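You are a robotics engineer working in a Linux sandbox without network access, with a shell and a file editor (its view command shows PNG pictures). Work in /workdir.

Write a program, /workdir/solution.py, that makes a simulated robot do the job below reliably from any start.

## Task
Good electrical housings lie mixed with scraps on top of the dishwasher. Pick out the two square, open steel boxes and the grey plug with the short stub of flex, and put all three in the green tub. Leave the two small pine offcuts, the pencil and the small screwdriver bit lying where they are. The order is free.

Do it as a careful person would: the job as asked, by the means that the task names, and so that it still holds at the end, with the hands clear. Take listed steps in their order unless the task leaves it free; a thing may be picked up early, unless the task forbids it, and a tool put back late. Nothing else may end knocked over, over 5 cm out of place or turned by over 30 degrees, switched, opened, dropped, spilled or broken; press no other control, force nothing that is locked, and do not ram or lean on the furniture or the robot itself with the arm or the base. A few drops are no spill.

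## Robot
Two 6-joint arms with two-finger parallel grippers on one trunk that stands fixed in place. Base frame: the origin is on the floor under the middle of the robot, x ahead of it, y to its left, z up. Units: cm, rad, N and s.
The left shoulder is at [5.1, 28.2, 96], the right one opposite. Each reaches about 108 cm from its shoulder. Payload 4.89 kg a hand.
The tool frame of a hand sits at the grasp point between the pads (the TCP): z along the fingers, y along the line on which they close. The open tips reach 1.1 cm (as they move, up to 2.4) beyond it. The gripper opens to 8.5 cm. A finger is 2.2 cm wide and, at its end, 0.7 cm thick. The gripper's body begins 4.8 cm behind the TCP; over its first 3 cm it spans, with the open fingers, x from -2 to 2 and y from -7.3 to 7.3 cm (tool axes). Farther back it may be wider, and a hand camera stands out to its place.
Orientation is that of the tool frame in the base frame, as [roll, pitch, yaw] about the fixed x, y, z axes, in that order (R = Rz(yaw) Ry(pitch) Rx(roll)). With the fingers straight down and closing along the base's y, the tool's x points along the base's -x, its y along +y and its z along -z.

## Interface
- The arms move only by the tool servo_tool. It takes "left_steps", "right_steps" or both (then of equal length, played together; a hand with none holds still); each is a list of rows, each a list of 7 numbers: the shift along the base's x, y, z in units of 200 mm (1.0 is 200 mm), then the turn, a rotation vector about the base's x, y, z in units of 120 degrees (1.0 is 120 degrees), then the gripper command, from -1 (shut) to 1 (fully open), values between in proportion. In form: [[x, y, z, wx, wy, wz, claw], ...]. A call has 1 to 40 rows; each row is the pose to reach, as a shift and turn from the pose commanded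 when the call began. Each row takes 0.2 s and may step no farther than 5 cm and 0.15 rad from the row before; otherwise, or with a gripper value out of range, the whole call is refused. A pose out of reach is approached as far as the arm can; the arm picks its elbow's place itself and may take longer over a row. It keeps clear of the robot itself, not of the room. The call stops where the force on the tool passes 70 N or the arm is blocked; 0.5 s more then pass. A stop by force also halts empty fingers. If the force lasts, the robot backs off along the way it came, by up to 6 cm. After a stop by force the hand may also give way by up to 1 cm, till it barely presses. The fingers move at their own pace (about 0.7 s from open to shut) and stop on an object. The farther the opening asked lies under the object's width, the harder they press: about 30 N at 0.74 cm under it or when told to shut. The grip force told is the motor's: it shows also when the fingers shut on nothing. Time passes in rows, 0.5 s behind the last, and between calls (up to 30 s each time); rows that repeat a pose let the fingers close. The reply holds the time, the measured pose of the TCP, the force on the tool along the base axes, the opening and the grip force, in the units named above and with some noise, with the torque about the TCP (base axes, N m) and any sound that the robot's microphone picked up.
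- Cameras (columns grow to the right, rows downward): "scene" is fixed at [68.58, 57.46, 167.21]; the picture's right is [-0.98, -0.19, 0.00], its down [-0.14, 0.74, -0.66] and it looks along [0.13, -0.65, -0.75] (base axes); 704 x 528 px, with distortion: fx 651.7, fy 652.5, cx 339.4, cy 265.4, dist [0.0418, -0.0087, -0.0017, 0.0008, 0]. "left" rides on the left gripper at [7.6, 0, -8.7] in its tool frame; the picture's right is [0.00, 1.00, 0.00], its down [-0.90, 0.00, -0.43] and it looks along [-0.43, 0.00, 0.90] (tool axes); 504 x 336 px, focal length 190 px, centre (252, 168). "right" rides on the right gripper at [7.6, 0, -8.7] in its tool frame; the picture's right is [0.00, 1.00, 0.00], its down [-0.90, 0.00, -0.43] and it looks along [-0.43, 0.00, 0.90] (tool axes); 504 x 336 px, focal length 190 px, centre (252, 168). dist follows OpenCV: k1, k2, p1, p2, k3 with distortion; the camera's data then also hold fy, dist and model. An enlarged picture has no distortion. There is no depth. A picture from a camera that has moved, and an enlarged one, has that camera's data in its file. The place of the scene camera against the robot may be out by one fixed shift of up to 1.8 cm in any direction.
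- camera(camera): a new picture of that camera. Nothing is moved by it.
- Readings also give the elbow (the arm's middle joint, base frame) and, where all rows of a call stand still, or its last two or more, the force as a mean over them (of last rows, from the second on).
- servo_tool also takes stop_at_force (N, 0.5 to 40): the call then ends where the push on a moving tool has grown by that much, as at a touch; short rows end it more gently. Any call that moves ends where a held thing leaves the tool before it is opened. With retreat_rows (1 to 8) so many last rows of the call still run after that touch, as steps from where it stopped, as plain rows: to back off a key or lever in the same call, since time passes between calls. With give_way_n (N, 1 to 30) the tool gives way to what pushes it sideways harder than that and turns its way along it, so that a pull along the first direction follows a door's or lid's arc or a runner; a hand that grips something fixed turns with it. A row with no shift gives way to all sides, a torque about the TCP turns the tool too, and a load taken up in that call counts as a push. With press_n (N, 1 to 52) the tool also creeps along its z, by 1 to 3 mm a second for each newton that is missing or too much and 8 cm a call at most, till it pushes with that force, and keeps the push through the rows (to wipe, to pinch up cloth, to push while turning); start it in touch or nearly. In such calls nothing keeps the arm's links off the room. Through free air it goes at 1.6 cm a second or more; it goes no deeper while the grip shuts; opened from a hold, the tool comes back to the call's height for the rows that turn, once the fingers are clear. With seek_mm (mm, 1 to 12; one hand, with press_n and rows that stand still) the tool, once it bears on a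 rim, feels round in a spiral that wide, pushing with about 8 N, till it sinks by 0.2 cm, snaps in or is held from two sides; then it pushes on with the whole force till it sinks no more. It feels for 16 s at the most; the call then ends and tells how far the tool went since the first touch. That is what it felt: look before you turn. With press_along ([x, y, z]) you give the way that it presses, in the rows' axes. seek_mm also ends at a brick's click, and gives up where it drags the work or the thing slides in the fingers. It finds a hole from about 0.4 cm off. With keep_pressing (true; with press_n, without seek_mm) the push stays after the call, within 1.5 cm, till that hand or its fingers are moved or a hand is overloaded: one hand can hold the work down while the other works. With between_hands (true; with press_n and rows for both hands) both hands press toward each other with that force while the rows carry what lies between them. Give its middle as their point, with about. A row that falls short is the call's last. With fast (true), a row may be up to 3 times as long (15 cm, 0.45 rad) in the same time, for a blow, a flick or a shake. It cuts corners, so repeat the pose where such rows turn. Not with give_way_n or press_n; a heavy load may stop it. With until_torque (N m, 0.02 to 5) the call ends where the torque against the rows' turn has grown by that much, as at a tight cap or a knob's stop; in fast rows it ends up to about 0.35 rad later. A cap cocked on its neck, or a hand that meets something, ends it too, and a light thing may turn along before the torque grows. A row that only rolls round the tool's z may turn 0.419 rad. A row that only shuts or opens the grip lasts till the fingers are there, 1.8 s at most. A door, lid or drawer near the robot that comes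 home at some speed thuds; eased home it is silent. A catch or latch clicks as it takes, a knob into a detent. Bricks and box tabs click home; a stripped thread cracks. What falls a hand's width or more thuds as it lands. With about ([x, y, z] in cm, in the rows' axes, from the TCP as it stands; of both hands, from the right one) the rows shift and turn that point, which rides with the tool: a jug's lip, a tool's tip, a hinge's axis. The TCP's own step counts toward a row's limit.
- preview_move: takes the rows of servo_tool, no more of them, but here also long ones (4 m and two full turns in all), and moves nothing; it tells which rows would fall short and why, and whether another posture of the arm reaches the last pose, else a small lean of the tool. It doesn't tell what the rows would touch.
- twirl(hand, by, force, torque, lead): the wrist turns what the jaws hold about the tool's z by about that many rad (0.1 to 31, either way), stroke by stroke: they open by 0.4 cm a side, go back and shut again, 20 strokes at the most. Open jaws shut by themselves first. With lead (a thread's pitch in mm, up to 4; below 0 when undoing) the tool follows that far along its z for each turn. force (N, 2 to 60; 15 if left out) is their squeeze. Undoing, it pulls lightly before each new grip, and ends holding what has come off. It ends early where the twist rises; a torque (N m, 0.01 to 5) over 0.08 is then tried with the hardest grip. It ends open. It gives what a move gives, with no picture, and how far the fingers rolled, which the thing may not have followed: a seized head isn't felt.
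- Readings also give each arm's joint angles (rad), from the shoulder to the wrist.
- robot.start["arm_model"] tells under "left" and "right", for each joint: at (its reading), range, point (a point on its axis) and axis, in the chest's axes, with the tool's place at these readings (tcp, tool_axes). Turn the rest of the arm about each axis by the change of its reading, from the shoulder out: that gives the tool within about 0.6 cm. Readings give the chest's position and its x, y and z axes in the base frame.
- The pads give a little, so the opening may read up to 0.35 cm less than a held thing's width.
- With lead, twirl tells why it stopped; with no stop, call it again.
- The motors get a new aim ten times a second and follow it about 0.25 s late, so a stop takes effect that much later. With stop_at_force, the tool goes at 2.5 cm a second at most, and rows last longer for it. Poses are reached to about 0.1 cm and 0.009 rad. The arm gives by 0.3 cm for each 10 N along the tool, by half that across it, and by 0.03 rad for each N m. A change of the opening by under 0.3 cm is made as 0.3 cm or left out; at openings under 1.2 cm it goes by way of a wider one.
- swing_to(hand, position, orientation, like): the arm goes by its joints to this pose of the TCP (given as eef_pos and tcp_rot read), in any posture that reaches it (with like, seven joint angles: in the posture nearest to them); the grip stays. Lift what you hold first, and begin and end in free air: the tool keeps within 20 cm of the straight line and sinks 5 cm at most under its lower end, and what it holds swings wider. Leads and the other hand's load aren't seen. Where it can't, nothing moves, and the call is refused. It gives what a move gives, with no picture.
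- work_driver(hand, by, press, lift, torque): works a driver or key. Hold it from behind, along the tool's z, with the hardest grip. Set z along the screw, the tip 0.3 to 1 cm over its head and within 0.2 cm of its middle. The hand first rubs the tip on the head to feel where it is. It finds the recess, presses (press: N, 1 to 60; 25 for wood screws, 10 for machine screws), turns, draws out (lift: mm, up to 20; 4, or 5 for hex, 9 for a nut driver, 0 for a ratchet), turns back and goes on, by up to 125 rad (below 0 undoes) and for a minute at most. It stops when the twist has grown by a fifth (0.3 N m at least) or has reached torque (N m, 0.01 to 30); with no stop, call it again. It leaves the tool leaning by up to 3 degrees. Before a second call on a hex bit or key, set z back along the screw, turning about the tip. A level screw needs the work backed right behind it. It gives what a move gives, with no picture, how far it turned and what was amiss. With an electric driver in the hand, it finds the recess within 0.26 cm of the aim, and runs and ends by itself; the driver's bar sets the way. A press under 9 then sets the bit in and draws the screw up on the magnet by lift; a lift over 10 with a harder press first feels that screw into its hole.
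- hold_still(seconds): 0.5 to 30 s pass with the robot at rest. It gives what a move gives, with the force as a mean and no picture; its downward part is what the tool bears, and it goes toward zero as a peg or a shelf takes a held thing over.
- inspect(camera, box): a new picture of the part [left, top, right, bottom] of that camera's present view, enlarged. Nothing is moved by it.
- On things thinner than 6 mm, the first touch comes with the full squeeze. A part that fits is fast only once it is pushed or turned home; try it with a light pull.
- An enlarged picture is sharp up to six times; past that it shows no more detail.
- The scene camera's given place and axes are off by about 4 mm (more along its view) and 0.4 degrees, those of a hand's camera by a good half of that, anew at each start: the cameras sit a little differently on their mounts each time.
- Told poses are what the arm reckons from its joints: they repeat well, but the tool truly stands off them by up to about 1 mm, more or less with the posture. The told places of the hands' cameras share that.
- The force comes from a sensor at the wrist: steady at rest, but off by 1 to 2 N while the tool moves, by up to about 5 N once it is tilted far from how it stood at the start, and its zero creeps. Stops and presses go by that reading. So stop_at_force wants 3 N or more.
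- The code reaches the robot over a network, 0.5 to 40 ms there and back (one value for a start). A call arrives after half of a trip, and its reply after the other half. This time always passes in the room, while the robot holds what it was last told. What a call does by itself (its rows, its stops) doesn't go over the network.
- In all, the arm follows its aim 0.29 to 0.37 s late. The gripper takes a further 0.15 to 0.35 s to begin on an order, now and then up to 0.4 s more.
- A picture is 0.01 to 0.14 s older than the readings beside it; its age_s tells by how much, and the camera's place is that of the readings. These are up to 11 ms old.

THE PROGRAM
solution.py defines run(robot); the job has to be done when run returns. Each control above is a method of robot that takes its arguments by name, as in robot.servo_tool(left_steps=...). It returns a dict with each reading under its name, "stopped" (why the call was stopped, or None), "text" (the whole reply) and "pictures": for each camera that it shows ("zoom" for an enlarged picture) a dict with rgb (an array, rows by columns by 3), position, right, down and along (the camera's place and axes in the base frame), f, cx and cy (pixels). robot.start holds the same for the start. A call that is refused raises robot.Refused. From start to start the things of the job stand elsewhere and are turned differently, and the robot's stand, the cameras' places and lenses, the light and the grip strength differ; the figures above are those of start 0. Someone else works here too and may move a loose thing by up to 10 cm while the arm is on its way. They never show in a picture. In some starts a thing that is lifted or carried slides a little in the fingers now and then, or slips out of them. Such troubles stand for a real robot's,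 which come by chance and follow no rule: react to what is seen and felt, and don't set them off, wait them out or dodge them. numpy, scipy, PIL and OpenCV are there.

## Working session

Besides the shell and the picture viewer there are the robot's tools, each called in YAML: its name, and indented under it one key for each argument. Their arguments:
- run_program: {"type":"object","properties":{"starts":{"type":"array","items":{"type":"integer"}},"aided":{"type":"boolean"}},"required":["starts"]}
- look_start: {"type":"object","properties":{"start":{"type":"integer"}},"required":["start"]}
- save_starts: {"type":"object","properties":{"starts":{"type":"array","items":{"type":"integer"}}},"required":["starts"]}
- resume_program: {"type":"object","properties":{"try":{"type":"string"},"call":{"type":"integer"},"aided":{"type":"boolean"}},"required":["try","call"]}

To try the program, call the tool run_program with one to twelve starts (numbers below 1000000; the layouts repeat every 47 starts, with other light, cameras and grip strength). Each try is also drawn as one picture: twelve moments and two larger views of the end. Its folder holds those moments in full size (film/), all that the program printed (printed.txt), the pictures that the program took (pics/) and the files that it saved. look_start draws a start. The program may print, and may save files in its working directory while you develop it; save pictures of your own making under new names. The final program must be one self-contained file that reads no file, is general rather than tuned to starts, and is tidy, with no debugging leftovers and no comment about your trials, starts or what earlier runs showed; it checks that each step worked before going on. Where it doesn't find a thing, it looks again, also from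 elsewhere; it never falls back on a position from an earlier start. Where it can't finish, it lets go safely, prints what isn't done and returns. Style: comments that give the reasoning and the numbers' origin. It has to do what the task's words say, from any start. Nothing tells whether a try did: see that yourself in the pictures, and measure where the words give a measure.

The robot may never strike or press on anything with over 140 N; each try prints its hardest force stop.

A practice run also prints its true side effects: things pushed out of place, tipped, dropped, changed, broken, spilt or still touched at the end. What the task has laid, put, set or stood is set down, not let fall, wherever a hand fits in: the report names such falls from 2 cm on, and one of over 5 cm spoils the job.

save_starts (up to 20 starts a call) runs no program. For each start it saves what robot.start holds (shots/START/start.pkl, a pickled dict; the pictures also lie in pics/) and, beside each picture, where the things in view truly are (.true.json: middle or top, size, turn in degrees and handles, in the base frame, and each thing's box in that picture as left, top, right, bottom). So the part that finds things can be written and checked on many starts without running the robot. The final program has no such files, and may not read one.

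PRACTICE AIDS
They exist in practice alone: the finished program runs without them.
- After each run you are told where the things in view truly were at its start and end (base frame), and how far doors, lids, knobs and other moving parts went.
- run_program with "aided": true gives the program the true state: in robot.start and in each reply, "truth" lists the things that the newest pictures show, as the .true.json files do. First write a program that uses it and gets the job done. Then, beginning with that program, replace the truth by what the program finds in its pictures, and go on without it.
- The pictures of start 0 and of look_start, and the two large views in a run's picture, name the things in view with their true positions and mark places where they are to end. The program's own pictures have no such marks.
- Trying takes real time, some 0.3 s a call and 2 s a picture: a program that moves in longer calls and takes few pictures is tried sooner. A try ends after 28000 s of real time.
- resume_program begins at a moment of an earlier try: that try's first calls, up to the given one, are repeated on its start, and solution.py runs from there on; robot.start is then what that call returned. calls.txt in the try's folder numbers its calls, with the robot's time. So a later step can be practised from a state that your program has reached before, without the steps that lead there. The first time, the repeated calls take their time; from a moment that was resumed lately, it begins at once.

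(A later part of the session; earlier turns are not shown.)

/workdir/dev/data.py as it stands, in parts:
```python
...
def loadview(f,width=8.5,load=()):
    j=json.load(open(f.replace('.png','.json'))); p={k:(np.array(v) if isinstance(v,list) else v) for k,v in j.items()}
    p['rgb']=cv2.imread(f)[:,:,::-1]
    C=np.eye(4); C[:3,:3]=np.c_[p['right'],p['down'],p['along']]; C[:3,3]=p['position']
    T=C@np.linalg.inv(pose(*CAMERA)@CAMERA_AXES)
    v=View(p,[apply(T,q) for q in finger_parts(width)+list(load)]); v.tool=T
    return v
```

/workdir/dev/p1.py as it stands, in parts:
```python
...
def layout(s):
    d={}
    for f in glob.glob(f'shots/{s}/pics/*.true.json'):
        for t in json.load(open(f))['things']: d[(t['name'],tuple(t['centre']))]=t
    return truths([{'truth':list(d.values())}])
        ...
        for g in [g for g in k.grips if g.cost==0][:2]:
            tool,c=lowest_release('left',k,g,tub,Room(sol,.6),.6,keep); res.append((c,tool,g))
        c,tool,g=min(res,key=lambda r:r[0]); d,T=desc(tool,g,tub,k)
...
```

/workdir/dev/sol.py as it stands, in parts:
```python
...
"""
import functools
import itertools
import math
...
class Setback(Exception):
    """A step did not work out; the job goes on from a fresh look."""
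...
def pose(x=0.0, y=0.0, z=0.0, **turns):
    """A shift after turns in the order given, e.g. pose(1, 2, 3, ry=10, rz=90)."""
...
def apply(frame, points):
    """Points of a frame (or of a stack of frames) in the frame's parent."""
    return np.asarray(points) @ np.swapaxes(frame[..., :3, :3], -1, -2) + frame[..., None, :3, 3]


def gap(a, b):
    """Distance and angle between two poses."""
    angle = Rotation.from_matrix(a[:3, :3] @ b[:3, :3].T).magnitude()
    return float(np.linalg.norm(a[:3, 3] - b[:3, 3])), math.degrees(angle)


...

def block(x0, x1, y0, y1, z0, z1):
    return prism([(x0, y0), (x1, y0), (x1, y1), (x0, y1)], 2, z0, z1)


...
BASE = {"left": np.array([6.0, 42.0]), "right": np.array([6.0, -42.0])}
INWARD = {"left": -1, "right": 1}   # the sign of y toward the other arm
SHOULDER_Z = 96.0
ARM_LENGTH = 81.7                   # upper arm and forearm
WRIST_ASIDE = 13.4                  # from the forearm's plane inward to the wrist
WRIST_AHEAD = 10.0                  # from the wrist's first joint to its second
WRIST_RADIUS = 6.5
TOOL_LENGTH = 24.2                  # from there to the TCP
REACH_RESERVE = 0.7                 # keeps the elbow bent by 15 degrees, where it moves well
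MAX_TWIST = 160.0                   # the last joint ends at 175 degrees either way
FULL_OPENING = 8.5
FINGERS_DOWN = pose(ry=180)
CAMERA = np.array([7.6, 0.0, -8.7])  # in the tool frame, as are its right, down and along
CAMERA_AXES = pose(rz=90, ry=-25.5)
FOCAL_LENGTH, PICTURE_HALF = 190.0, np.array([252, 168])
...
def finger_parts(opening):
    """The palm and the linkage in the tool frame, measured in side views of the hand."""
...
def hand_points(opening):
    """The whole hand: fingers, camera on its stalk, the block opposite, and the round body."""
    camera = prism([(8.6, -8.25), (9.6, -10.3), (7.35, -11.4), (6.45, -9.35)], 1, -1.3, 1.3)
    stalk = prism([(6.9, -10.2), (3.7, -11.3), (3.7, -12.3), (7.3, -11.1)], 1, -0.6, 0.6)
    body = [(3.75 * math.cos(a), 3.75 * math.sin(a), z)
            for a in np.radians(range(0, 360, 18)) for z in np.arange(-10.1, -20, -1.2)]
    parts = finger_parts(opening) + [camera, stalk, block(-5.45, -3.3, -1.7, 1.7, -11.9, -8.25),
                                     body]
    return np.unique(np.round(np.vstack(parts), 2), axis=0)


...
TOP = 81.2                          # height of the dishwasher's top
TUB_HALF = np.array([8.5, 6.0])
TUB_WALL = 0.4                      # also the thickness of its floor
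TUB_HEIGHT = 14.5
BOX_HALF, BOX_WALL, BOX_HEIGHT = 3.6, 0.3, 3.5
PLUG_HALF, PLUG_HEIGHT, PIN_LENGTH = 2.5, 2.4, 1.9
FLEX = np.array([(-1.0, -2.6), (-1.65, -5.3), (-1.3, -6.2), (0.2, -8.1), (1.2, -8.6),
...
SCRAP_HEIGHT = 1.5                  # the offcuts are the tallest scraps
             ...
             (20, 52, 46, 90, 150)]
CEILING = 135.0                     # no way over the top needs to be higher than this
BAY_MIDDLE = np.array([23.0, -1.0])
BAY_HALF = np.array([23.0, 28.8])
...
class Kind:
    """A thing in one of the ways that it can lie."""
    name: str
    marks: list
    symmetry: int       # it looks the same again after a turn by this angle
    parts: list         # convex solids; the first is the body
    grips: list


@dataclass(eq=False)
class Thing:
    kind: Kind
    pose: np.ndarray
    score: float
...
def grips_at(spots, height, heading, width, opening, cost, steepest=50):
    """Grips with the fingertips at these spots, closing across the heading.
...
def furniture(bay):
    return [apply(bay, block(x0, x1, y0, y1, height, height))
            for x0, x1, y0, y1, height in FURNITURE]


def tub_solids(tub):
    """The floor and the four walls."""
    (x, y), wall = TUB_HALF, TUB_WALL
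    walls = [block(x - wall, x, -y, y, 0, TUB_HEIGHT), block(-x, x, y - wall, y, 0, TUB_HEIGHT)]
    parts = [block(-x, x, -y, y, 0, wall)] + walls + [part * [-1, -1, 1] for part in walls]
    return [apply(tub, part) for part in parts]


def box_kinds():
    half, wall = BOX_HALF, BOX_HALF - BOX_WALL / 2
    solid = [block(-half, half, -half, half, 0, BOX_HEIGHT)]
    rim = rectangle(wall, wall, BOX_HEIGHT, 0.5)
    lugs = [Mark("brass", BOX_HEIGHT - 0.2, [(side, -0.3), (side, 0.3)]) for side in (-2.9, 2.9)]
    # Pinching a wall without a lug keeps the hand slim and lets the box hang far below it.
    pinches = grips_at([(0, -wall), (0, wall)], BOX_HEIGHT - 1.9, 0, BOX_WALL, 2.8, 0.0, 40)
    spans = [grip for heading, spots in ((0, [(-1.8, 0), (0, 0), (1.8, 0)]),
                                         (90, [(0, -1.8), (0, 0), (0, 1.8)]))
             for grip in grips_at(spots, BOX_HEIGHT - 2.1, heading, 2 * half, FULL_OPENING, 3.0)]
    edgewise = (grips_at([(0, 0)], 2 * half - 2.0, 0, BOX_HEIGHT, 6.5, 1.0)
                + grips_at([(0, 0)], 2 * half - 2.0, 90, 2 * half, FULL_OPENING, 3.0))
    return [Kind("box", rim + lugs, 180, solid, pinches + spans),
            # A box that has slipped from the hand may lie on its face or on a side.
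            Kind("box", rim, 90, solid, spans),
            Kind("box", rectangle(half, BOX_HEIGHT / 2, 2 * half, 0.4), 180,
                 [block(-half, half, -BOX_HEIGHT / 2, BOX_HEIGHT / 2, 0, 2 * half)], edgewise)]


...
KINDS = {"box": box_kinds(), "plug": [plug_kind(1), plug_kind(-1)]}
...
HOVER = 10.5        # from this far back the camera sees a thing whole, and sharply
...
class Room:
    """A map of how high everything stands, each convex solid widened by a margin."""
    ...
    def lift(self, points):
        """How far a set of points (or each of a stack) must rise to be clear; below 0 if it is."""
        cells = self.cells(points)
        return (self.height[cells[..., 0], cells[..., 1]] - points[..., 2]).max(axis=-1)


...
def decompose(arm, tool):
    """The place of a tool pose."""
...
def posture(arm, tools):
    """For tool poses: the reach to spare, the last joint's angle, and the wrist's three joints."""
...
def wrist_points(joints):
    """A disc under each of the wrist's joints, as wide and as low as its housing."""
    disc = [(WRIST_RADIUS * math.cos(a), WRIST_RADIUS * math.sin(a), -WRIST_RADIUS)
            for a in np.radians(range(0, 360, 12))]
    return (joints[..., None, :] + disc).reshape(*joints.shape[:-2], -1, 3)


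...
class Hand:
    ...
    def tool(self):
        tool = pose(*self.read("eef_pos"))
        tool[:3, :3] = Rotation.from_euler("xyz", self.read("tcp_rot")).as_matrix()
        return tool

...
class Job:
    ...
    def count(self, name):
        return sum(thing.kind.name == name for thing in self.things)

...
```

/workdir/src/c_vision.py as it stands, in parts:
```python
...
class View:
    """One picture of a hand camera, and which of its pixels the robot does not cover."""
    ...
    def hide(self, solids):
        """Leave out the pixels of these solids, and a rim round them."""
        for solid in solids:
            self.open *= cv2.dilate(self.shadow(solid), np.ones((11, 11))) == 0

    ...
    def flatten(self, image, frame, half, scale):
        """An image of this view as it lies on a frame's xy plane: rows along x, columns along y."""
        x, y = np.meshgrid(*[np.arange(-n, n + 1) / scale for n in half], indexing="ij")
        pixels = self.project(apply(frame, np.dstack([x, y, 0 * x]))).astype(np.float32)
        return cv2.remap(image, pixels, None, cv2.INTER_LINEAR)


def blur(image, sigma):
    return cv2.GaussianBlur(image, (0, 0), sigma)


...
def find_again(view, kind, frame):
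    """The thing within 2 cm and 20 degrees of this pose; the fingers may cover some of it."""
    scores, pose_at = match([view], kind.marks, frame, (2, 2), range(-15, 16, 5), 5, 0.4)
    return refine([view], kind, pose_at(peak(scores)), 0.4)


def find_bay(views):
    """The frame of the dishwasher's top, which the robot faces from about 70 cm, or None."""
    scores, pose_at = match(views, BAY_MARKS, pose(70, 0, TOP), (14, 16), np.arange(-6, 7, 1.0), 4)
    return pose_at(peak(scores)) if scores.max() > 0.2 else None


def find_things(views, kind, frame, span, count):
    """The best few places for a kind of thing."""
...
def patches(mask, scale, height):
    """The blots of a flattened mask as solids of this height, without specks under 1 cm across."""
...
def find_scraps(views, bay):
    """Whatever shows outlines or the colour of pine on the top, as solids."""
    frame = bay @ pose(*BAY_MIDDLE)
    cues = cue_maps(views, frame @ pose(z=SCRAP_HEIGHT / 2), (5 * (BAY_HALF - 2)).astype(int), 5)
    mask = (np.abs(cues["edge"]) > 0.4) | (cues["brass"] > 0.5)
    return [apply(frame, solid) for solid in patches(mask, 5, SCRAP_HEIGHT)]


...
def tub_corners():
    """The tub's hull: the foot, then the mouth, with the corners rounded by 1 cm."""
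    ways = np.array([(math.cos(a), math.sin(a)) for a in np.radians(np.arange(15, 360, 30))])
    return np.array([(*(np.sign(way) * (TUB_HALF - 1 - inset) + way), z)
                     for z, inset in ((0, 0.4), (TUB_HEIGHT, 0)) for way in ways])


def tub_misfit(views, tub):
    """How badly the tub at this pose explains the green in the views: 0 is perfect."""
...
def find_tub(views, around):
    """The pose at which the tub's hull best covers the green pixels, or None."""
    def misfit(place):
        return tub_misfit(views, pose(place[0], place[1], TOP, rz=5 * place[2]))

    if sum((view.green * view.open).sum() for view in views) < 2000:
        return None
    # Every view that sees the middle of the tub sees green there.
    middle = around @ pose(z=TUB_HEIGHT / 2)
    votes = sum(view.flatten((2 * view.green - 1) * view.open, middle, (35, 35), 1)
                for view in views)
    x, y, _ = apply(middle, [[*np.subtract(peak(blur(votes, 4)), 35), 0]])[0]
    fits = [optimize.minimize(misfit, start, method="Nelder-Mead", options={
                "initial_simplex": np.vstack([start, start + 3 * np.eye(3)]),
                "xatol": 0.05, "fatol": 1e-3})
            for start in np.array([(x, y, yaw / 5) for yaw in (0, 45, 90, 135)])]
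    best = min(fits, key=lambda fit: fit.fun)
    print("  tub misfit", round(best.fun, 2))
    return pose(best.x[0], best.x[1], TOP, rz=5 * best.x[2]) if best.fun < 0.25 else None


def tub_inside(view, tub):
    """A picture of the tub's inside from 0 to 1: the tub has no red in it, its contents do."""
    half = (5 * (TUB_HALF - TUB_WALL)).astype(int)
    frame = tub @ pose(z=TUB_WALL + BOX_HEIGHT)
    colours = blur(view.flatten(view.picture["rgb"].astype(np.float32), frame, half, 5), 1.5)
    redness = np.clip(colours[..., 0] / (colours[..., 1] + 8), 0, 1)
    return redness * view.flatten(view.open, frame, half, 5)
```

View /workdir/dev/v.png

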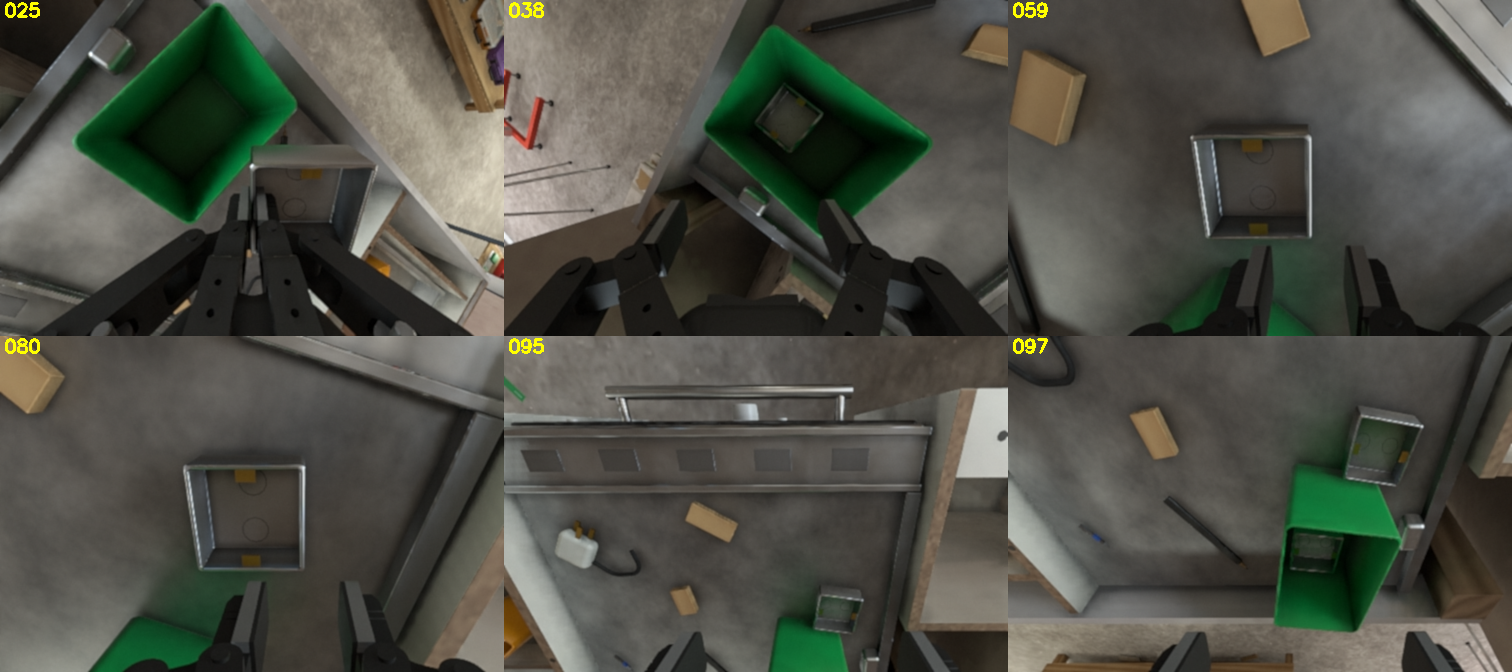

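```bash
cd /workdir/dev && cat > t6.py <<'E'
from data import *
V=[loadview(f'../runs/012_start0/pics/{n:03d}_zoom.png') for n in (89,91,95,97)]
bay=find_bay(V); print(np.round(bay[:2,3],1))
tub=pose(102.4,16.9,TOP,rz=-8); k=KINDS['box'][0]; fr=pose(91.2,22.9,TOP,rz=81)
sol=furniture(bay)+tub_solids(tub); R=Room(sol,.5); W=Room(sol,2)
for g in k.grips:
    if g.cost<2.1:
        A=np.array([fr@g.tool@pose(z=-b) for b in np.linspace(0,HOVER,7)]); sp,tw,j=posture('left',A)
        if R.lift(apply(A,hand_points(g.opening))).max()<=0:
          print(g.cost,np.round(decompose('left',A[0])),'spare',sp.min().round(1),'tw',tw[0].round(),'wrist',R.lift(wrist_points(j)).max().round(1),W.lift(wrist_points(j)).max().round(1),np.round(j[-1,0]))
E
python t6.py; cd ..; python - <<'E'
import cv2
a=cv2.imread('start0/pics/000_left.png'); b=cv2.imread('runs/011_start0/film/'+sorted(__import__('os').listdir('runs/011_start0/film'))[4])
print(a.shape,b.shape,sorted(__import__('os').listdir('runs/011_start0/film')))
import numpy as np
cv2.imwrite('dev/v.png',np.hstack([cv2.resize(a,(792,528)),cv2.resize(b,(704,528))]))
E
```

```text
[71.5  3.8]
1.5 [ 88.  25.  85. -30.   5. -99.] spare 4.2 tw -107.0 wrist -12.7 122.3 [ 79.  54. 117.]
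1.5 [ 88.  25.  85. -30.   5.  81.] spare 4.2 tw 73.0 wrist -12.7 122.3 [ 79.  54. 117.]
2.0 [ 88.  25.  85. -40.   6.  81.] spare 3.6 tw 68.0 wrist 129.9 132.6 [ 79.  58. 115.]
(336, 504, 3) (400, 640, 3) ['00_0s.png', '01_30s.png', '02_43s.png', '03_68s.png', '04_89s.png', '05_109s.png', '06_124s.png', '07_152s.png', '08_182s.png', '09_217s.png', '10_251s.png', '11_281s.png']
```

View /workdir/dev/v.png

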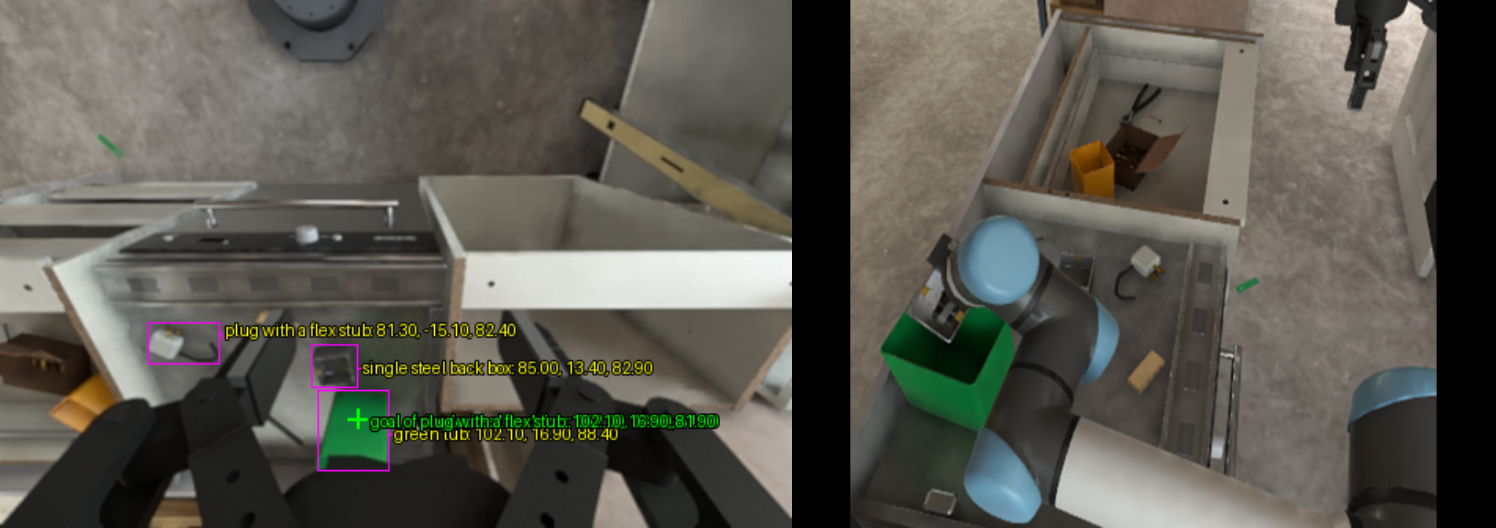

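```bash
cd /workdir && cat > src/d_plan.py <<'E'

# ---------------------------------------------------------------------------- planning
# A "place" is a pose of the tool as six numbers: x, y, z, its lean from the vertical (a
# rotation vector about x and y) and its yaw.  The yaw follows the last joint, so a straight
# line between two places never winds that joint past its end.

MAP_CORNER, MAP_CELL, MAP_SIZE = np.array([0.0, -100.0]), 0.2, (800, 1000)
CEILING = 135.0     # no way over the top needs to be higher than this
HOVER = 10.5        # from this far back the camera sees a thing whole beside the fingers
HEADROOM = 2.5      # under a travelling hand; allows for a load that has slid down a little
STRAIGHT_IN = 5.0   # the last part of the way into the tub, in which the hand does not turn


class Room:
    """A map of how high everything stands, each convex solid widened by a margin."""

    def __init__(self, solids, margin, floor=TOP):
        self.margin = margin
        self.height = np.full(MAP_SIZE, floor, np.float32)
        for solid in sorted(solids, key=lambda solid: solid[:, 2].max()):
            cells = np.rint((solid[:, :2] - MAP_CORNER) / MAP_CELL)
            outline = cv2.convexHull(cells[:, ::-1].astype(np.int32, order="C"))
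            top = max(float(solid[:, 2].max()), floor)
            cv2.fillConvexPoly(self.height, outline, top)
            cv2.polylines(self.height, [outline], True, top, round(2 * margin / MAP_CELL))

    def lift(self, frames, points):
        """How far each frame must rise for its points to be clear; below 0 if they are."""
        points = np.c_[points, np.ones(len(points))].T.astype(np.float32)
        x, y, z = (frames[..., axis, :].astype(np.float32) @ points for axis in range(3))
        row, column = (np.rint((along - corner) / MAP_CELL).astype(np.int32)
                       for along, corner in zip((x, y), MAP_CORNER.tolist()))
        return (self.height.take(row * MAP_SIZE[1] + column, mode="clip") - z).max(axis=-1)

    def wrist_lift(self, joints):
        """The same for the wrist: a disc under each joint, as wide and as low as its housing."""
        frames = np.tile(np.eye(4), (*joints.shape[:-1], 1, 1))
        frames[..., :3, 3] = joints
        disc = ring(WRIST_RADIUS - self.margin, -WRIST_RADIUS, 12)
        return self.lift(frames, disc).max(axis=-1)


def compose(places):
    """Tool poses from places."""
    places = np.atleast_2d(places)
    turns = (Rotation.from_rotvec(np.radians(places[:, 3:] * [1, 1, 0]))
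             * Rotation.from_rotvec(np.radians(places[:, 3:] * [0, 0, 1])))
    tools = np.tile(FINGERS_DOWN, (len(places), 1, 1))
    tools[:, :3, :3] = turns.as_matrix() @ FINGERS_DOWN[:3, :3]
    tools[:, :3, 3] = places[:, :3]
    return tools


def decompose(arm, tool):
    """The place of a tool pose."""
    axis = np.cross([0, 0, -1], tool[:3, 2])
    sine = np.linalg.norm(axis)
    lean = axis * math.atan2(sine, -tool[2, 2]) / max(sine, 1e-9)
    upright = Rotation.from_rotvec(-lean).as_matrix() @ tool[:3, :3]
    yaw = math.degrees(math.atan2(-upright[1, 0], -upright[0, 0]))
    twist = posture(arm, tool)[1]
    return np.array([*tool[:3, 3], *np.degrees(lean[:2]), twist + (yaw - twist + 180) % 360 - 180])


def posture(arm, tools):
    """For tool poses: the reach to spare, the last joint's angle, and the wrist's three joints."""
    across, along = tools[..., :3, 0], tools[..., :3, 2]
    last = tools[..., :3, 3] - TOOL_LENGTH * along
    x, y = np.moveaxis(last[..., :2] - BASE[arm], -1, 0)
    azimuth = np.arctan2(y, x) - INWARD[arm] * np.arcsin(WRIST_ASIDE / np.hypot(x, y))
    aside = np.stack([-np.sin(azimuth), np.cos(azimuth), 0 * azimuth], -1)
    ahead = np.cross(along, aside)
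    ahead /= np.linalg.norm(ahead, axis=-1, keepdims=True)
    middle = last - WRIST_AHEAD * ahead
    first = middle - INWARD[arm] * WRIST_ASIDE * aside
    spare = ARM_LENGTH - REACH_RESERVE - np.linalg.norm(first - [*BASE[arm], SHOULDER_Z], axis=-1)
    twist = np.arctan2((np.cross(ahead, across) * along).sum(-1), -(ahead * across).sum(-1))
    return spare, np.degrees(twist), np.stack([first, middle, last], -2)


def fits(arm, tools, points, room):
    """Which tool poses the arm reaches with its wrist and these points of the hand clear."""
    spare, twist, joints = posture(arm, tools)
    return ((spare >= 0) & (np.abs(twist) <= MAX_TWIST) & (room.wrist_lift(joints) <= 0)
            & (room.lift(tools, points) <= 0))


def outward_lean(arm, spots):
    """The lean by one degree that points the fingers away from the arm's base."""
    outward = spots[..., :2] - BASE[arm]
    return outward[..., ::-1] * [1, -1] / np.linalg.norm(outward, axis=-1, keepdims=True)


def within_reach(arm, places):
    """The places, with the hand leaning back toward the robot wherever the arm is too short."""
    places = np.array(places, float)
    for _ in range(120):
        short = posture(arm, compose(places))[0] < -0.1
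        if not short.any():
            break
        places[short, 3:5] += 0.5 * outward_lean(arm, places[short])
    return places


def paced(places, step, turn):
    """Places along a polyline, at most this many cm and degrees apart."""
    places = np.asarray(places, float)
    changes = np.diff(places, axis=0)
    times = np.maximum(np.linalg.norm(changes[:, :3], axis=1) / step,
                       np.linalg.norm(changes[:, 3:], axis=1) / turn)
    times = np.r_[0, np.cumsum(times + 1e-6)]
    ticks = np.linspace(0, times[-1], math.ceil(times[-1]) + 1)
    return np.stack([np.interp(ticks, times, column) for column in places.T], axis=1)


def route(arm, start, goal, points, room):
    """Places from one to another: up, across no higher than what lies between asks, and down."""
    for detour in (0, 8, 16):       # what cannot be passed over is passed on the robot's side
        places = paced([start, (start + goal) / 2 - [detour, 0, 0, 0, 0, 0], goal], 1.2, 5.0)
        for _ in range(2):          # a higher hand has to lean more, and may then need more height
            tools = compose(within_reach(arm, places))
            needed = places[:, 2] + np.maximum(room.lift(tools, points) + HEADROOM,
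                                               room.wrist_lift(posture(arm, tools)[2]))
            hump = np.minimum(np.maximum.accumulate(needed),
                              np.maximum.accumulate(needed[::-1])[::-1])
            places[:, 2] = np.clip(places[:, 2], hump, CEILING)
        if places[:, 2].max() < CEILING:
            return np.vstack([places, goal])
    raise Setback("there is no clear way for the hand")


def grip_fits(arm, frame, grip, room):
    """Whether the hand can come straight in to a grip on a thing at this pose, and shut."""
    approach = frame @ grip.tool @ APPROACH
    return (fits(arm, approach[0], hand_points(grip.width), room)
            and fits(arm, approach, hand_points(grip.opening), room).all())


APPROACH = np.array([pose(z=-back) for back in np.linspace(0, HOVER, 8)])


def lowest_release(arm, kind, grip, tub, room, keep_free):
    """The tool pose that holds a thing lowest in the tub.

    The hand only fits with its fingers closing along the tub, and mostly has to lean to reach
    it.  For each spot, lean and yaw of the hand the map tells how deep it gets.  The cost is the
    thing's height, with small additions for holding it level, away from the long walls, and so
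    that a length of the floor stays free for the next.
    """
    load = apply(np.linalg.inv(grip.tool), np.vstack(kind.parts))
    body = load[:len(kind.parts[0])].mean(axis=0)
    hand = np.vstack([hand_points(grip.width), hand_points(grip.release)])
    inside = TUB_HALF - TUB_WALL - room.margin

    def settle(trials):
        trials = np.atleast_2d(trials.T)
        tools = compose(np.c_[np.zeros((len(trials), 3)), trials[:, 2:]])
        spots = apply(tub, trials[:, :3] * [1, 1, 0])
        tools[:, :2, 3] = (spots - apply(tools, [body])[:, 0])[:, :2]
        tools[:, 2, 3] = np.maximum(room.lift(tools, hand) + 0.3, room.lift(tools, load))
        return tools

    def judge(trials):
        """By how much each trial breaks the limits of the arm and the tub, and its cost."""
        tools = settle(trials)
        spare, twist, joints = posture(arm, pose(z=STRAIGHT_IN) @ tools)
        x, y, _ = np.moveaxis(apply(np.linalg.inv(tub) @ tools, load), -1, 0)
        length, width = np.abs(x).max(axis=1), np.abs(y).max(axis=1)
        breach = sum(np.maximum(excess, 0) for excess in (
            -spare, (np.abs(twist) - MAX_TWIST) / 5, room.wrist_lift(joints) + STRAIGHT_IN,
            length - inside[0], width - inside[1]))
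        tilt = np.degrees(np.arccos(np.clip(tools[:, 2, :3] @ grip.tool[2, :3], -1, 1)))
        free = inside[0] + np.maximum(x.min(axis=1), -x.max(axis=1))
        return breach, (apply(tools, [body])[:, 0, 2] + 20 * breach
                        + 0.02 * tilt + 0.1 * np.maximum(tilt - 40, 0)
                        + 0.5 * np.maximum(width - inside[1] + 1, 0)
                        + 0.4 * np.maximum(keep_free - free, 0))

    searches = [optimize.differential_evolution(
                    lambda trials: judge(trials)[1],
                    [(-5, 5), (-3, 3), (-50, 50), (-60, 20), yaws], popsize=14, maxiter=100,
                    tol=0, atol=0.03, vectorized=True, updating="deferred", polish=False, seed=0)
                for yaws in ((-180, -60), (-60, 60), (60, 180))]
    best = min(searches, key=lambda search: search.fun)
    if judge(best.x)[0][0] > 0.2:
        raise Setback(f"the {kind.name} cannot be held over the tub")
    return settle(best.x)[0]


def viewpoint(arm, target, height, points, room):
    """A tool pose whose camera looks down on a point from this height, as steeply as it can."""
    lean = outward_lean(arm, target)
    trials = np.array(list(itertools.product(range(0, 31, 2), (0, 3, 6), range(0, 51, 5),
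                                             range(-180, 180, 20))), float)
    back, extra, angle, yaw = trials.T
    cameras = target + np.c_[np.outer(back, lean[::-1] * [1, -1]), height + extra]
    tools = compose(np.c_[cameras, np.outer(angle, lean), yaw])
    tools[:, :3, 3] -= tools[:, :3, :3] @ CAMERA
    # The picture is wide, but free of the fingers only for 25 degrees either side of a ray
    # that leans toward them by 9.
    x, y, z = np.einsum("nij,ni->jn", tools[:, :3, :3], target - cameras)
    upward, sideways = np.degrees(np.arctan2(x, z)) + 9, np.degrees(np.arctan2(y, z))
    costs = (back + extra + np.maximum(np.abs(upward) - 6, 0) + np.abs(yaw) / 90
             + 0.5 * np.maximum(np.abs(sideways) - 20, 0) + 1000 * (posture(arm, tools)[0] < 0))
    for index in np.argsort(costs)[:1000]:
        if fits(arm, tools[index], points + [0, 0, HEADROOM], room):
            return tools[index]
    raise Setback("there is no place to look from")


def free_spot(arm, tool, kind, grip, taker, bay, solids):
    """A pose on the top at which one arm can lay a thing down and another grip it well."""
    frames = np.array([bay @ pose(x, y) for x in range(4, 44, 2) for y in range(-26, 26, 2)])
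    frames = (frames[:, None] @ [pose(rz=yaw) for yaw in range(0, 360, 20)]).reshape(-1, 4, 4)
    spare, twist, _ = posture(arm, frames @ grip.tool)
    # Up to 84 cm from its base an arm reaches with upright fingers, also a hand's height up.
    costs = (np.linalg.norm(frames[:, :2, 3] - BASE[taker], axis=1).clip(84)
             + 0.3 * np.linalg.norm(frames[:, :2, 3] - tool[:2, 3], axis=1)
             + 0.02 * np.abs(twist - posture(arm, tool)[1]))
    easy = [other for other in kind.grips if other.cost == kind.least_cost]
    underside = np.vstack(kind.parts + [[(0, 0, 0)]]) * [1, 1, 0] + [0, 0, 0.1]
    hand_room = Room(solids, 1.2)
    for margin in (3.0, 1.5, 0.5):
        free = (Room(solids, margin).lift(frames, underside) <= 0) & (spare >= 0)
        for frame in frames[free][np.argsort(costs[free])]:
            if (grip_fits(arm, frame, grip, hand_room)
                    and any(grip_fits(taker, frame, other, hand_room) for other in easy)):
                return frame
    raise Setback(f"there is no free spot for the {kind.name}")
E
cat > src/e_job.py <<'E'

# ---------------------------------------------------------------------------- moving

TOUCH = 4.0         # above the force sensor's noise in motion, and far too little to harm
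FREE_STEP, LOADED_STEP, NEAR_STEP, TOUCH_STEP = 4.0, 2.0, 0.5, 0.2      # cm a row
TURN_STEP = 6.0     # a row may turn by 8.6 degrees
CALL_ROWS = 24      # so that one call turns by less than half a turn


class Hand:
    """One arm: its moves, its camera and what it holds."""

    def __init__(self, robot, arm):
        self.robot, self.arm, self.reading = robot, arm, robot.start
        self.opening = FULL_OPENING
        self.kind = self.grip = None
        self.rest = pose(48, -25 * INWARD[arm], 118) @ FINGERS_DOWN     # in front of the top

    def read(self, name):
        return self.reading[f"{self.arm}_{name}"]

    @property
    def tool(self):
        tool = pose(*self.read("eef_pos"))
        tool[:3, :3] = Rotation.from_euler("xyz", self.read("tcp_rot")).as_matrix()
        return tool

    @property
    def load(self):
        """The held thing's solids in the tool frame."""
        parts = self.kind.parts if self.kind else []
        return [apply(np.linalg.inv(self.grip.tool), part) for part in parts]

    @property
    def bulk(self):
        """All that travels with the tool, whatever the opening."""
        return np.vstack([hand_points(0), hand_points(FULL_OPENING), *self.load])

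    def play(self, tools, **guard):
        """Send tool poses as rows; gives the reason for a stop, or None."""
        start, claw = self.tool, 2 * self.opening / FULL_OPENING - 1
        shifts = (tools[:, :3, 3] - start[:3, 3]) / 20
        turns = Rotation.from_matrix(tools[:, :3, :3] @ start[:3, :3].T).as_rotvec()
        rows = np.c_[shifts, np.degrees(turns) / 120, np.full(len(tools), claw)].tolist()
        try:
            self.reading = self.robot.servo_tool(**{f"{self.arm}_steps": rows}, **guard)
        except self.robot.Refused as refusal:
            raise Setback(f"a move was refused ({refusal})") from refusal
        stopped = self.reading["stopped"]
        if self.kind and (self.read("width") < self.grip.width / 2
                          or "left the tool" in (stopped or "")):
            print("  slip", np.round(start[:3, 3]), np.round(self.tool[:3, 3]), self.read("width"), stopped, self.reading.get("sound"))  # DEBUG
            name, self.kind = self.kind.name, None
            raise Setback(f"the {name} slipped from the {self.arm} hand")
        return stopped

    def follow(self, places, step, **guard):
        """Move through places at so many cm a row; gives the reason for a stop, or None."""
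        here = decompose(self.arm, self.tool)
        path = within_reach(self.arm, paced(np.vstack([here, places]), 0.5, 2.0)[1:])
        tools = compose(paced(np.vstack([here, path]), step, TURN_STEP)[1:])
        for first in range(0, len(tools), CALL_ROWS):
            rows = tools[first:first + CALL_ROWS]
            stopped = self.play(np.array([*rows, rows[-1]]), **guard)   # to let the arm settle
            if stopped:
                return stopped
        return None

    def go(self, places, step):
        """Move through free air."""
        stopped = self.follow(places, step)
        if stopped or gap(self.tool, compose(places)[-1])[0] > 1.0:
            raise Setback(f"the {self.arm} hand did not get where it was sent ({stopped})")

    def straight(self, tool, step):
        self.go(decompose(self.arm, tool), step)

    def feel(self, tool, step):
        """Move straight to a pose, but only till something is touched; tells whether it was."""
        return bool(self.follow(decompose(self.arm, tool), step, stop_at_force=TOUCH))

    def set_opening(self, opening):
        self.opening = opening
        self.play(np.array([self.tool] * 3))

    def let_go(self):
        self.kind = None
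        self.set_opening(self.grip.release)

    def look(self, box=None):
        """A view of the hand's camera; with a box, of that part enlarged."""
        if box is None:
            picture = self.robot.camera(camera=self.arm)["pictures"][self.arm]
        else:
            picture = self.robot.inspect(camera=self.arm, box=box)["pictures"]["zoom"]
        covering = finger_parts(self.read("width")) + self.load
        return View(picture, [apply(self.tool, part) for part in covering])

    def look_at(self, point, radius):
        """An enlarged view of a ball round a point."""
        camera = self.tool @ pose(*CAMERA) @ CAMERA_AXES
        x, y, depth = apply(np.linalg.inv(camera), [point])[0]
        half = np.array([1.5, 1]) * min(PICTURE_HALF[1], FOCAL_LENGTH * radius / depth)
        middle = np.clip(PICTURE_HALF + FOCAL_LENGTH * np.array([x, y]) / depth,
                         half, 2 * PICTURE_HALF - half)
        return self.look([int(edge) for edge in (*(middle - half), *(middle + half))])


# ---------------------------------------------------------------------------- the job

WANTED = ["box", "box", "plug"]     # the light plug goes in last, on top
LIKELY, POSSIBLE, CONFIRMED = 0.45, 0.33, 0.55      # scores; a clear match is above 0.6
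EASY_GRIP = 1.7     # above a kind's cheapest grip: pitched by 20 degrees and tight, no worse
MOVED = 9.0         # with the margin for travel, more than anything gets moved by others
MAX_STEPS = 30
# x, y (toward the arm's own side), z and lean of the TCP, for the front and the back of the top.
SURVEY_PLACES = np.array([(72, 17, 116, 4), (88, 14, 113, 22)])


class Job:
    def __init__(self, robot):
        self.hands = [Hand(robot, arm) for arm in ("right", "left")]
        self.bay = self.tub = self.inside = None
        self.things, self.scraps, self.contents = [], [], []
        self.missing = list(WANTED)         # what is not yet in the tub
        self.carried = None                 # what was picked up last and is not accounted for
        self.failures = collections.Counter()       # of each grip
        self.setbacks = 0                   # since the last thing went into the tub
        self.searches = 0
        self.surveyed = False

    # ------------------------------------------------------------------ getting about

    def solids(self, but=None):
        solids = [solid for thing in self.things if thing is not but for solid in thing.solids]
        if self.bay is not None:
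            solids += furniture(self.bay)
        if self.tub is not None:
            solids += tub_solids(self.tub) + [apply(self.tub, part) for part in self.contents]
        return solids

    def travel_room(self):
        """The room with wide margins; the tub may have been moved since it was last seen."""
        solids = self.solids()
        if self.tub is not None:
            solids.append(apply(self.tub, tub_corners() * [*(1 + MOVED / TUB_HALF), 1]))
        return Room(solids, 2.0, TOP + SCRAP_HEIGHT)

    def travel(self, hand, goal):
        """Take a hand somewhere, after the other one has left the top."""
        for other in self.hands:
            if other is not hand and goal is not hand.rest and gap(other.tool, other.rest)[0] > 10:
                self.travel(other, other.rest)
        ends = [decompose(hand.arm, tool) for tool in (hand.tool, goal)]
        hand.go(route(hand.arm, *ends, hand.bulk, self.travel_room()),
                LOADED_STEP if hand.kind else FREE_STEP)

    def nearest_hand(self, point):
        return min(self.hands, key=lambda hand: math.dist(BASE[hand.arm], point[:2]))

    @property
    def placer(self):
        """The hand that reaches into the tub."""
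        return self.nearest_hand(self.tub[:3, 3])

    # ------------------------------------------------------------------ looking

    def look_down(self, hand, point, height, radius):
        self.travel(hand, viewpoint(hand.arm, point, height, hand.bulk, self.travel_room()))
        return hand.look_at(point, radius)

    def survey(self):
        """Find everything anew, from two places over each half of the top."""
        views = []
        shift = [(0, 0, 0, 0), (-5, -6, 4, 4), (3, 3, 2, 5)][self.setbacks // 2 % 3]
        for hand in self.hands:
            hand.opening, inward = FULL_OPENING, INWARD[hand.arm]
            for x, y, z, lean in SURVEY_PLACES + shift:
                self.travel(hand, pose(x, -inward * y, z, ry=-lean) @ FINGERS_DOWN)
                # The part of the picture above the fingers, toward the middle of the top.
                views.append(hand.look([84 + 30 * inward, 0, 420 + 30 * inward, 224]))
        if self.bay is None:
            self.bay = find_bay(views)
        if self.bay is None:
            raise Setback("the dishwasher's top is not seen")
        middle = self.bay @ pose(*BAY_MIDDLE)
        if not self.locate_tub(views, middle):
            raise Setback("the tub is not seen")
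        self.things = []
        self.note_things(views, middle, BAY_HALF, LIKELY)
        for view in views:
            view.hide([apply(self.tub, tub_corners())]
                      + [solid for thing in self.things for solid in thing.solids])
        self.scraps = find_scraps(views, self.bay)
        self.surveyed = True

    def search(self):
        """Look steeply down on each quarter of the top, for what the survey has not shown."""
        self.searches += 1
        for spot in ((35, 13), (12, 13), (12, -14), (35, -14)):
            frame = self.bay @ pose(*spot)
            hand = self.nearest_hand(frame[:3, 3])
            view = self.look_down(hand, frame[:3, 3], 27 + 5 * self.searches, 22)
            self.note_things([view], frame, (15, 16), LIKELY if self.searches == 1 else POSSIBLE)
            if self.things:
                return

    def note_things(self, views, frame, span, least_score):
        """Add what the views show on the top; unusual ways of lying count for what is missing."""
        def known():
            return sum(thing.kind.name == name for thing in self.things)

        for view in views:
            view.hide([apply(self.tub, tub_corners()[12:])])    # its mouth: that is done with
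        for name, (usual, *others) in KINDS.items():
            for kinds, most in (([usual], WANTED.count(name)), (others, self.missing.count(name))):
                found = [thing for kind in kinds if known() < most
                         for thing in find_things(views, kind, frame, span, most)]
                print("  found", name, [(round(t.score, 2), *np.round(t.pose[:2, 3]).tolist()) for t in found]) if found else 0  # DEBUG
                for thing in sorted(found, key=lambda thing: -thing.score):
                    if (thing.score > least_score and known() < most
                            and all(gap(thing.pose, other.pose)[0] > 4 for other in self.things)):
                        self.things.append(thing)
            self.missing += [name] * (known() - self.missing.count(name))
        base = BASE[self.placer.arm]
        self.things.sort(key=lambda thing: (WANTED.index(thing.kind.name),
                                            math.dist(thing.pose[:2, 3], base)))

    def locate_tub(self, views, around):
        """Update the tub's pose; its two ends look alike, so they keep their names."""
        tub = find_tub(views, around)
        if tub is not None:
            turned = self.tub is not None and gap(tub, self.tub)[1] > 90
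            self.tub = tub @ pose(rz=180) if turned else tub
            print("  tub", np.round(tub[:2, 3], 1), round(tub_misfit(views, tub), 2))  # DEBUG
        return tub is not None

    def look_at_tub(self):
        """Measure the tub from straight above, with the camera of the hand that goes in."""
        for height, radius in ((18, 15), (22, 25), (18, 15)):
            before = self.tub
            view = self.look_down(self.placer, apply(before, [(0, 0, TUB_HEIGHT)])[0],
                                  height, radius)
            if self.locate_tub([view], before) and gap(self.tub, before)[0] < 2.5:
                return view
        raise Setback("the tub is not where it stood")

    def look_into_tub(self):
        """Note what lies in the tub; gives the square cm that are brighter than last time."""
        self.placer.opening = FULL_OPENING
        view = self.look_at_tub()
        before, (self.inside, self.contents) = self.inside, tub_contents(view, self.tub)
        gain = 0 if before is None else (self.inside - before > 0.3).sum() / 25
        print("  inside", len(self.contents), gain)  # DEBUG
        return gain

    # ------------------------------------------------------------------ handling

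    def best_grip(self, hand, thing):
        """The cheapest grip that fits, and its cost; a tight fit and past failures add to it."""
        solids = self.solids(but=thing)
        rooms = {0.0: Room(solids + self.scraps, 1.2), 0.6: Room(solids, 0.5),
                 4.0: Room(solids, 0.1)}
        best, least = None, math.inf
        for grip in thing.kind.grips:
            twist = posture(hand.arm, thing.pose @ grip.tool)[1]
            cost = grip.cost + 0.4 * self.failures[grip] + abs(twist) / 2000
            for extra, room in rooms.items():
                if cost + extra < least and grip_fits(hand.arm, thing.pose, grip, room):
                    best, least = grip, cost + extra
        return best, least

    def pick(self, hand, thing, grip):
        """Grip a thing and lift it off; False if from close by the grip proves not to fit."""
        name, hand.opening = thing.kind.name, grip.opening
        self.travel(hand, thing.pose @ grip.tool @ pose(z=-HOVER))
        view = hand.look_at(thing.pose[:3, 3], 12)
        seen = find_again(view, thing.kind, thing.pose)
        print("  close", name, round(seen.score, 2), np.round(seen.pose[:2, 3], 1), np.round(gap(seen.pose, thing.pose), 1), "tub", round(tub_misfit([view], self.tub), 2))  # DEBUG
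        self.failures[grip] += 1    # taken back when the thing is in the hand
        if seen.score < CONFIRMED:
            raise Setback(f"the {name} is not where it lay")
        if tub_misfit([view], self.tub) > 0.45:
            raise Setback("the tub is not where it stood")
        thing.pose = seen.pose
        if not grip_fits(hand.arm, thing.pose, grip, Room(self.solids(but=thing), 0.1)):
            return False
        goal = thing.pose @ grip.tool
        hand.straight(goal @ pose(z=-6), LOADED_STEP)
        hand.feel(goal, NEAR_STEP)
        trouble = f"the fingers met something on the way to the {name}"
        if gap(hand.tool, goal)[0] < 0.7:
            hand.set_opening(0)
            print("  shut", hand.read("width"), hand.read("finger_force"), hand.read("wrist_force"))  # DEBUG
            if max(grip.width - 0.6, grip.width / 2) < hand.read("width") < grip.width + 0.6:
                self.failures[grip] -= 1
                self.things.remove(thing)
                hand.kind, hand.grip, self.carried = thing.kind, grip, name
                hand.straight(pose(z=2) @ hand.tool, NEAR_STEP)
                return True
            hand.set_opening(grip.opening)
            trouble = f"the fingers did not close on the {name}"
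        hand.straight(goal @ pose(z=-HOVER), LOADED_STEP)
        raise Setback(trouble)

    def lay_down(self, hand):
        """Lay the held thing on a free spot where the placing hand can grip it well."""
        frame = free_spot(hand.arm, hand.tool, hand.kind, hand.grip, self.placer.arm, self.bay,
                          self.solids() + self.scraps)
        thing, goal = Thing(hand.kind, frame, 1.0), frame @ hand.grip.tool
        self.travel(hand, pose(z=SCRAP_HEIGHT + HEADROOM) @ goal)
        hand.feel(pose(z=-0.3) @ goal, TOUCH_STEP)
        print("  laid", np.round(frame[:2, 3], 1), round(hand.tool[2, 3] - goal[2, 3], 2), hand.read("wrist_force"))  # DEBUG
        hand.let_go()
        self.things.insert(0, thing)
        hand.straight(hand.tool @ pose(z=-HOVER), LOADED_STEP)
        return thing

    def plan_release(self, kind, grip, margin):
        """Where the tool lets go, in the tub's frame."""
        keep_free = 2 * BOX_HALF + margin if self.missing.count("box") > 1 else 0
        return lowest_release(self.placer.arm, kind, grip, self.tub, Room(self.solids(), margin),
                              keep_free)

    def put_in_tub(self, hand, goal):
        """Lower the held thing into the tub by feel; after a miss, try again with more room."""
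        kind, margin = hand.kind, TUB_MARGIN
        pile = TOP + TUB_WALL + BOX_HEIGHT * (len(WANTED) - len(self.missing))
        for _ in range(5):
            depth = goal[2, 3] - apply(goal, np.vstack(hand.load))[:, 2].min()
            entry = decompose(hand.arm, goal)
            entry[2] = TOP + TUB_HEIGHT + HEADROOM + depth
            self.travel(hand, compose(within_reach(hand.arm, [entry]))[0])
            planned_for = self.tub
            found = self.locate_tub([hand.look()], self.tub)
            shift, turn = gap(self.tub, planned_for)
            print("  entry", found, round(shift, 1), round(turn, 1))  # DEBUG
            if found and shift < 0.9 and turn < 4:
                above = pose(z=STRAIGHT_IN) @ goal
                touched = hand.feel(above, NEAR_STEP) or hand.feel(goal, TOUCH_STEP)
                print("  in tub lowest", round(goal[2, 3] - depth - TOP - TUB_WALL, 1), "short", round(hand.tool[2, 3] - goal[2, 3], 1), touched, np.round(decompose(hand.arm, goal)), hand.read("wrist_force"))  # DEBUG
                # A touch counts if it comes near the planned depth or on what is already in.
                arrived = not touched or hand.tool[2, 3] < max(goal[2, 3], pile + depth) + 1.8
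                if arrived:
                    hand.let_go()
                way_out = [decompose(hand.arm, above)] if hand.tool[2, 3] < above[2, 3] else []
                hand.go(way_out + [entry], 1.0)
                if arrived:
                    return
                margin += 0.3
            self.look_at_tub()
            goal = self.plan_release(kind, hand.grip, margin)
        raise Setback(f"the {kind.name} does not go into the tub")

    def fetch(self, thing):
        """Bring a thing into the tub, by way of a free spot if the placing hand needs that."""
        name, placer, relayed = thing.kind.name, self.placer, False
        for _ in range(5):
            grips = {hand: self.best_grip(hand, thing) for hand in self.hands}
            direct = grips[placer][1] < (math.inf if relayed else thing.kind.least_cost + EASY_GRIP)
            hand = placer if direct else min(grips, key=lambda hand: grips[hand][1])
            grip = grips[hand][0]
            print("fetch", name, hand.arm, direct, round(grips[hand][1], 2))  # DEBUG
            if grip is None:
                break
            goal = self.plan_release(thing.kind, grip, TUB_MARGIN) if direct else None
            if not self.pick(hand, thing, grip):
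                continue
            if not direct:
                thing, relayed = self.lay_down(hand), True
                continue
            self.put_in_tub(hand, goal)
            self.look_into_tub()
            if not self.contents:
                raise Setback(f"the {name} is not seen in the tub")
            self.tick_off(name)
            return
        raise Setback(f"no hand can grip the {name}")

    def tick_off(self, name):
        print(f"The {name} is in the tub.")
        self.missing.remove(name)
        self.carried, self.setbacks = None, 0

    def step(self):
        """Do the next part of the job; tells whether there is nothing more to try."""
        holder = next((hand for hand in self.hands if hand.kind), None)
        if holder:
            self.lay_down(holder)
        elif not self.surveyed:
            self.survey()
            on_top = sum(thing.kind.name == self.carried for thing in self.things)
            if on_top < self.missing.count(self.carried) and self.look_into_tub() > 6:
                self.tick_off(self.carried)     # it left the hand over the tub
        elif self.inside is None:
            self.look_into_tub()
        elif self.things:
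            # A thing that keeps giving trouble must not hold up the others.
            self.fetch(self.things[self.setbacks // 3 % len(self.things)])
            self.surveyed = bool(self.things)   # at the end, see that nothing is left
        elif self.missing and self.searches < 3:
            self.search()
        else:
            return True
        return False

    def withdraw(self):
        """Put down whatever is still held, and take the hands away."""
        for hand in sorted(self.hands, key=lambda hand: hand.kind is None):
            try:
                if hand.kind:
                    try:
                        self.lay_down(hand)
                    except Setback:
                        hand.feel(pose(z=TOP - hand.tool[2, 3]) @ hand.tool, TOUCH_STEP)
                        hand.let_go()
                hand.opening = FULL_OPENING
                self.travel(hand, hand.rest)
            except Setback as setback:
                print(f"While withdrawing, {setback}.")


def run(robot):
    job = Job(robot)
    for _ in range(MAX_STEPS):
        try:
            if job.step():
                break
        except Setback as setback:
            print(f"Looking again, as {setback}.")
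            job.setbacks += 1
            job.surveyed = False
    job.withdraw()
    if job.missing:
        print("Not done. Not known to be in the tub: " + ", ".join(job.missing) + ".")
    else:
        print("Both boxes and the plug are in the tub.")
E
python - <<'E'
p='/workdir/src/e_job.py'; s=open(p).read()
s=s.replace("MAX_STEPS = 30\n","TUB_MARGIN = 0.6    # to the tub's walls: twice the error of a hand camera's place\nMAX_STEPS = 30\n")
s=s.replace('''        """Where the tool lets go, in the tub's frame."""\n''','')
open(p,'w').write(s)
p='/workdir/src/a_head.py'; s=open(p).read()
s=s.replace("import functools\n","import collections\nimport functools\n")
s=s.replace('''def block(x0''','''def ring(radius, z, spacing):
    """Points on a level circle, so many degrees apart."""
    angles = np.radians(np.arange(0, 360, spacing))
    return np.c_[radius * np.cos(angles), radius * np.sin(angles), np.full(len(angles), z)]


def block(x0''')
s=s.replace('''    body = [(3.75 * math.cos(a), 3.75 * math.sin(a), z)
            for a in np.radians(range(0, 360, 18)) for z in np.arange(-10.1, -20, -1.2)]
    parts = finger_parts(opening) + [camera, stalk, block(-5.45, -3.3, -1.7, 1.7, -11.9, -8.25),
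                                     body]
''','''    body = [ring(3.75, z, 18) for z in np.arange(-10.1, -20, -1.2)]
    parts = finger_parts(opening) + [camera, stalk, block(-5.45, -3.3, -1.7, 1.7, -11.9, -8.25),
                                     *body]
''')
s=s.replace("WRIST_RADIUS = 6.5\n","WRIST_RADIUS = 7.0                  # of the joints' housings, with a margin\n")
open(p,'w').write(s)
p='/workdir/src/b_things.py'; s=open(p).read()
s=s.replace("CEILING = 135.0                     # no way over the top needs to be higher than this\n","")
s=s.replace('''    grips: list

''','''    grips: list

    @property
    def least_cost(self):
        return min(grip.cost for grip in self.grips)

''')
s=s.replace('''    spans = [grip''','''    pinches += grips_at([(LUG_WIDTH / 2 - half, 0), (half - LUG_WIDTH / 2, 0)], BOX_HEIGHT - 1.9, 90,
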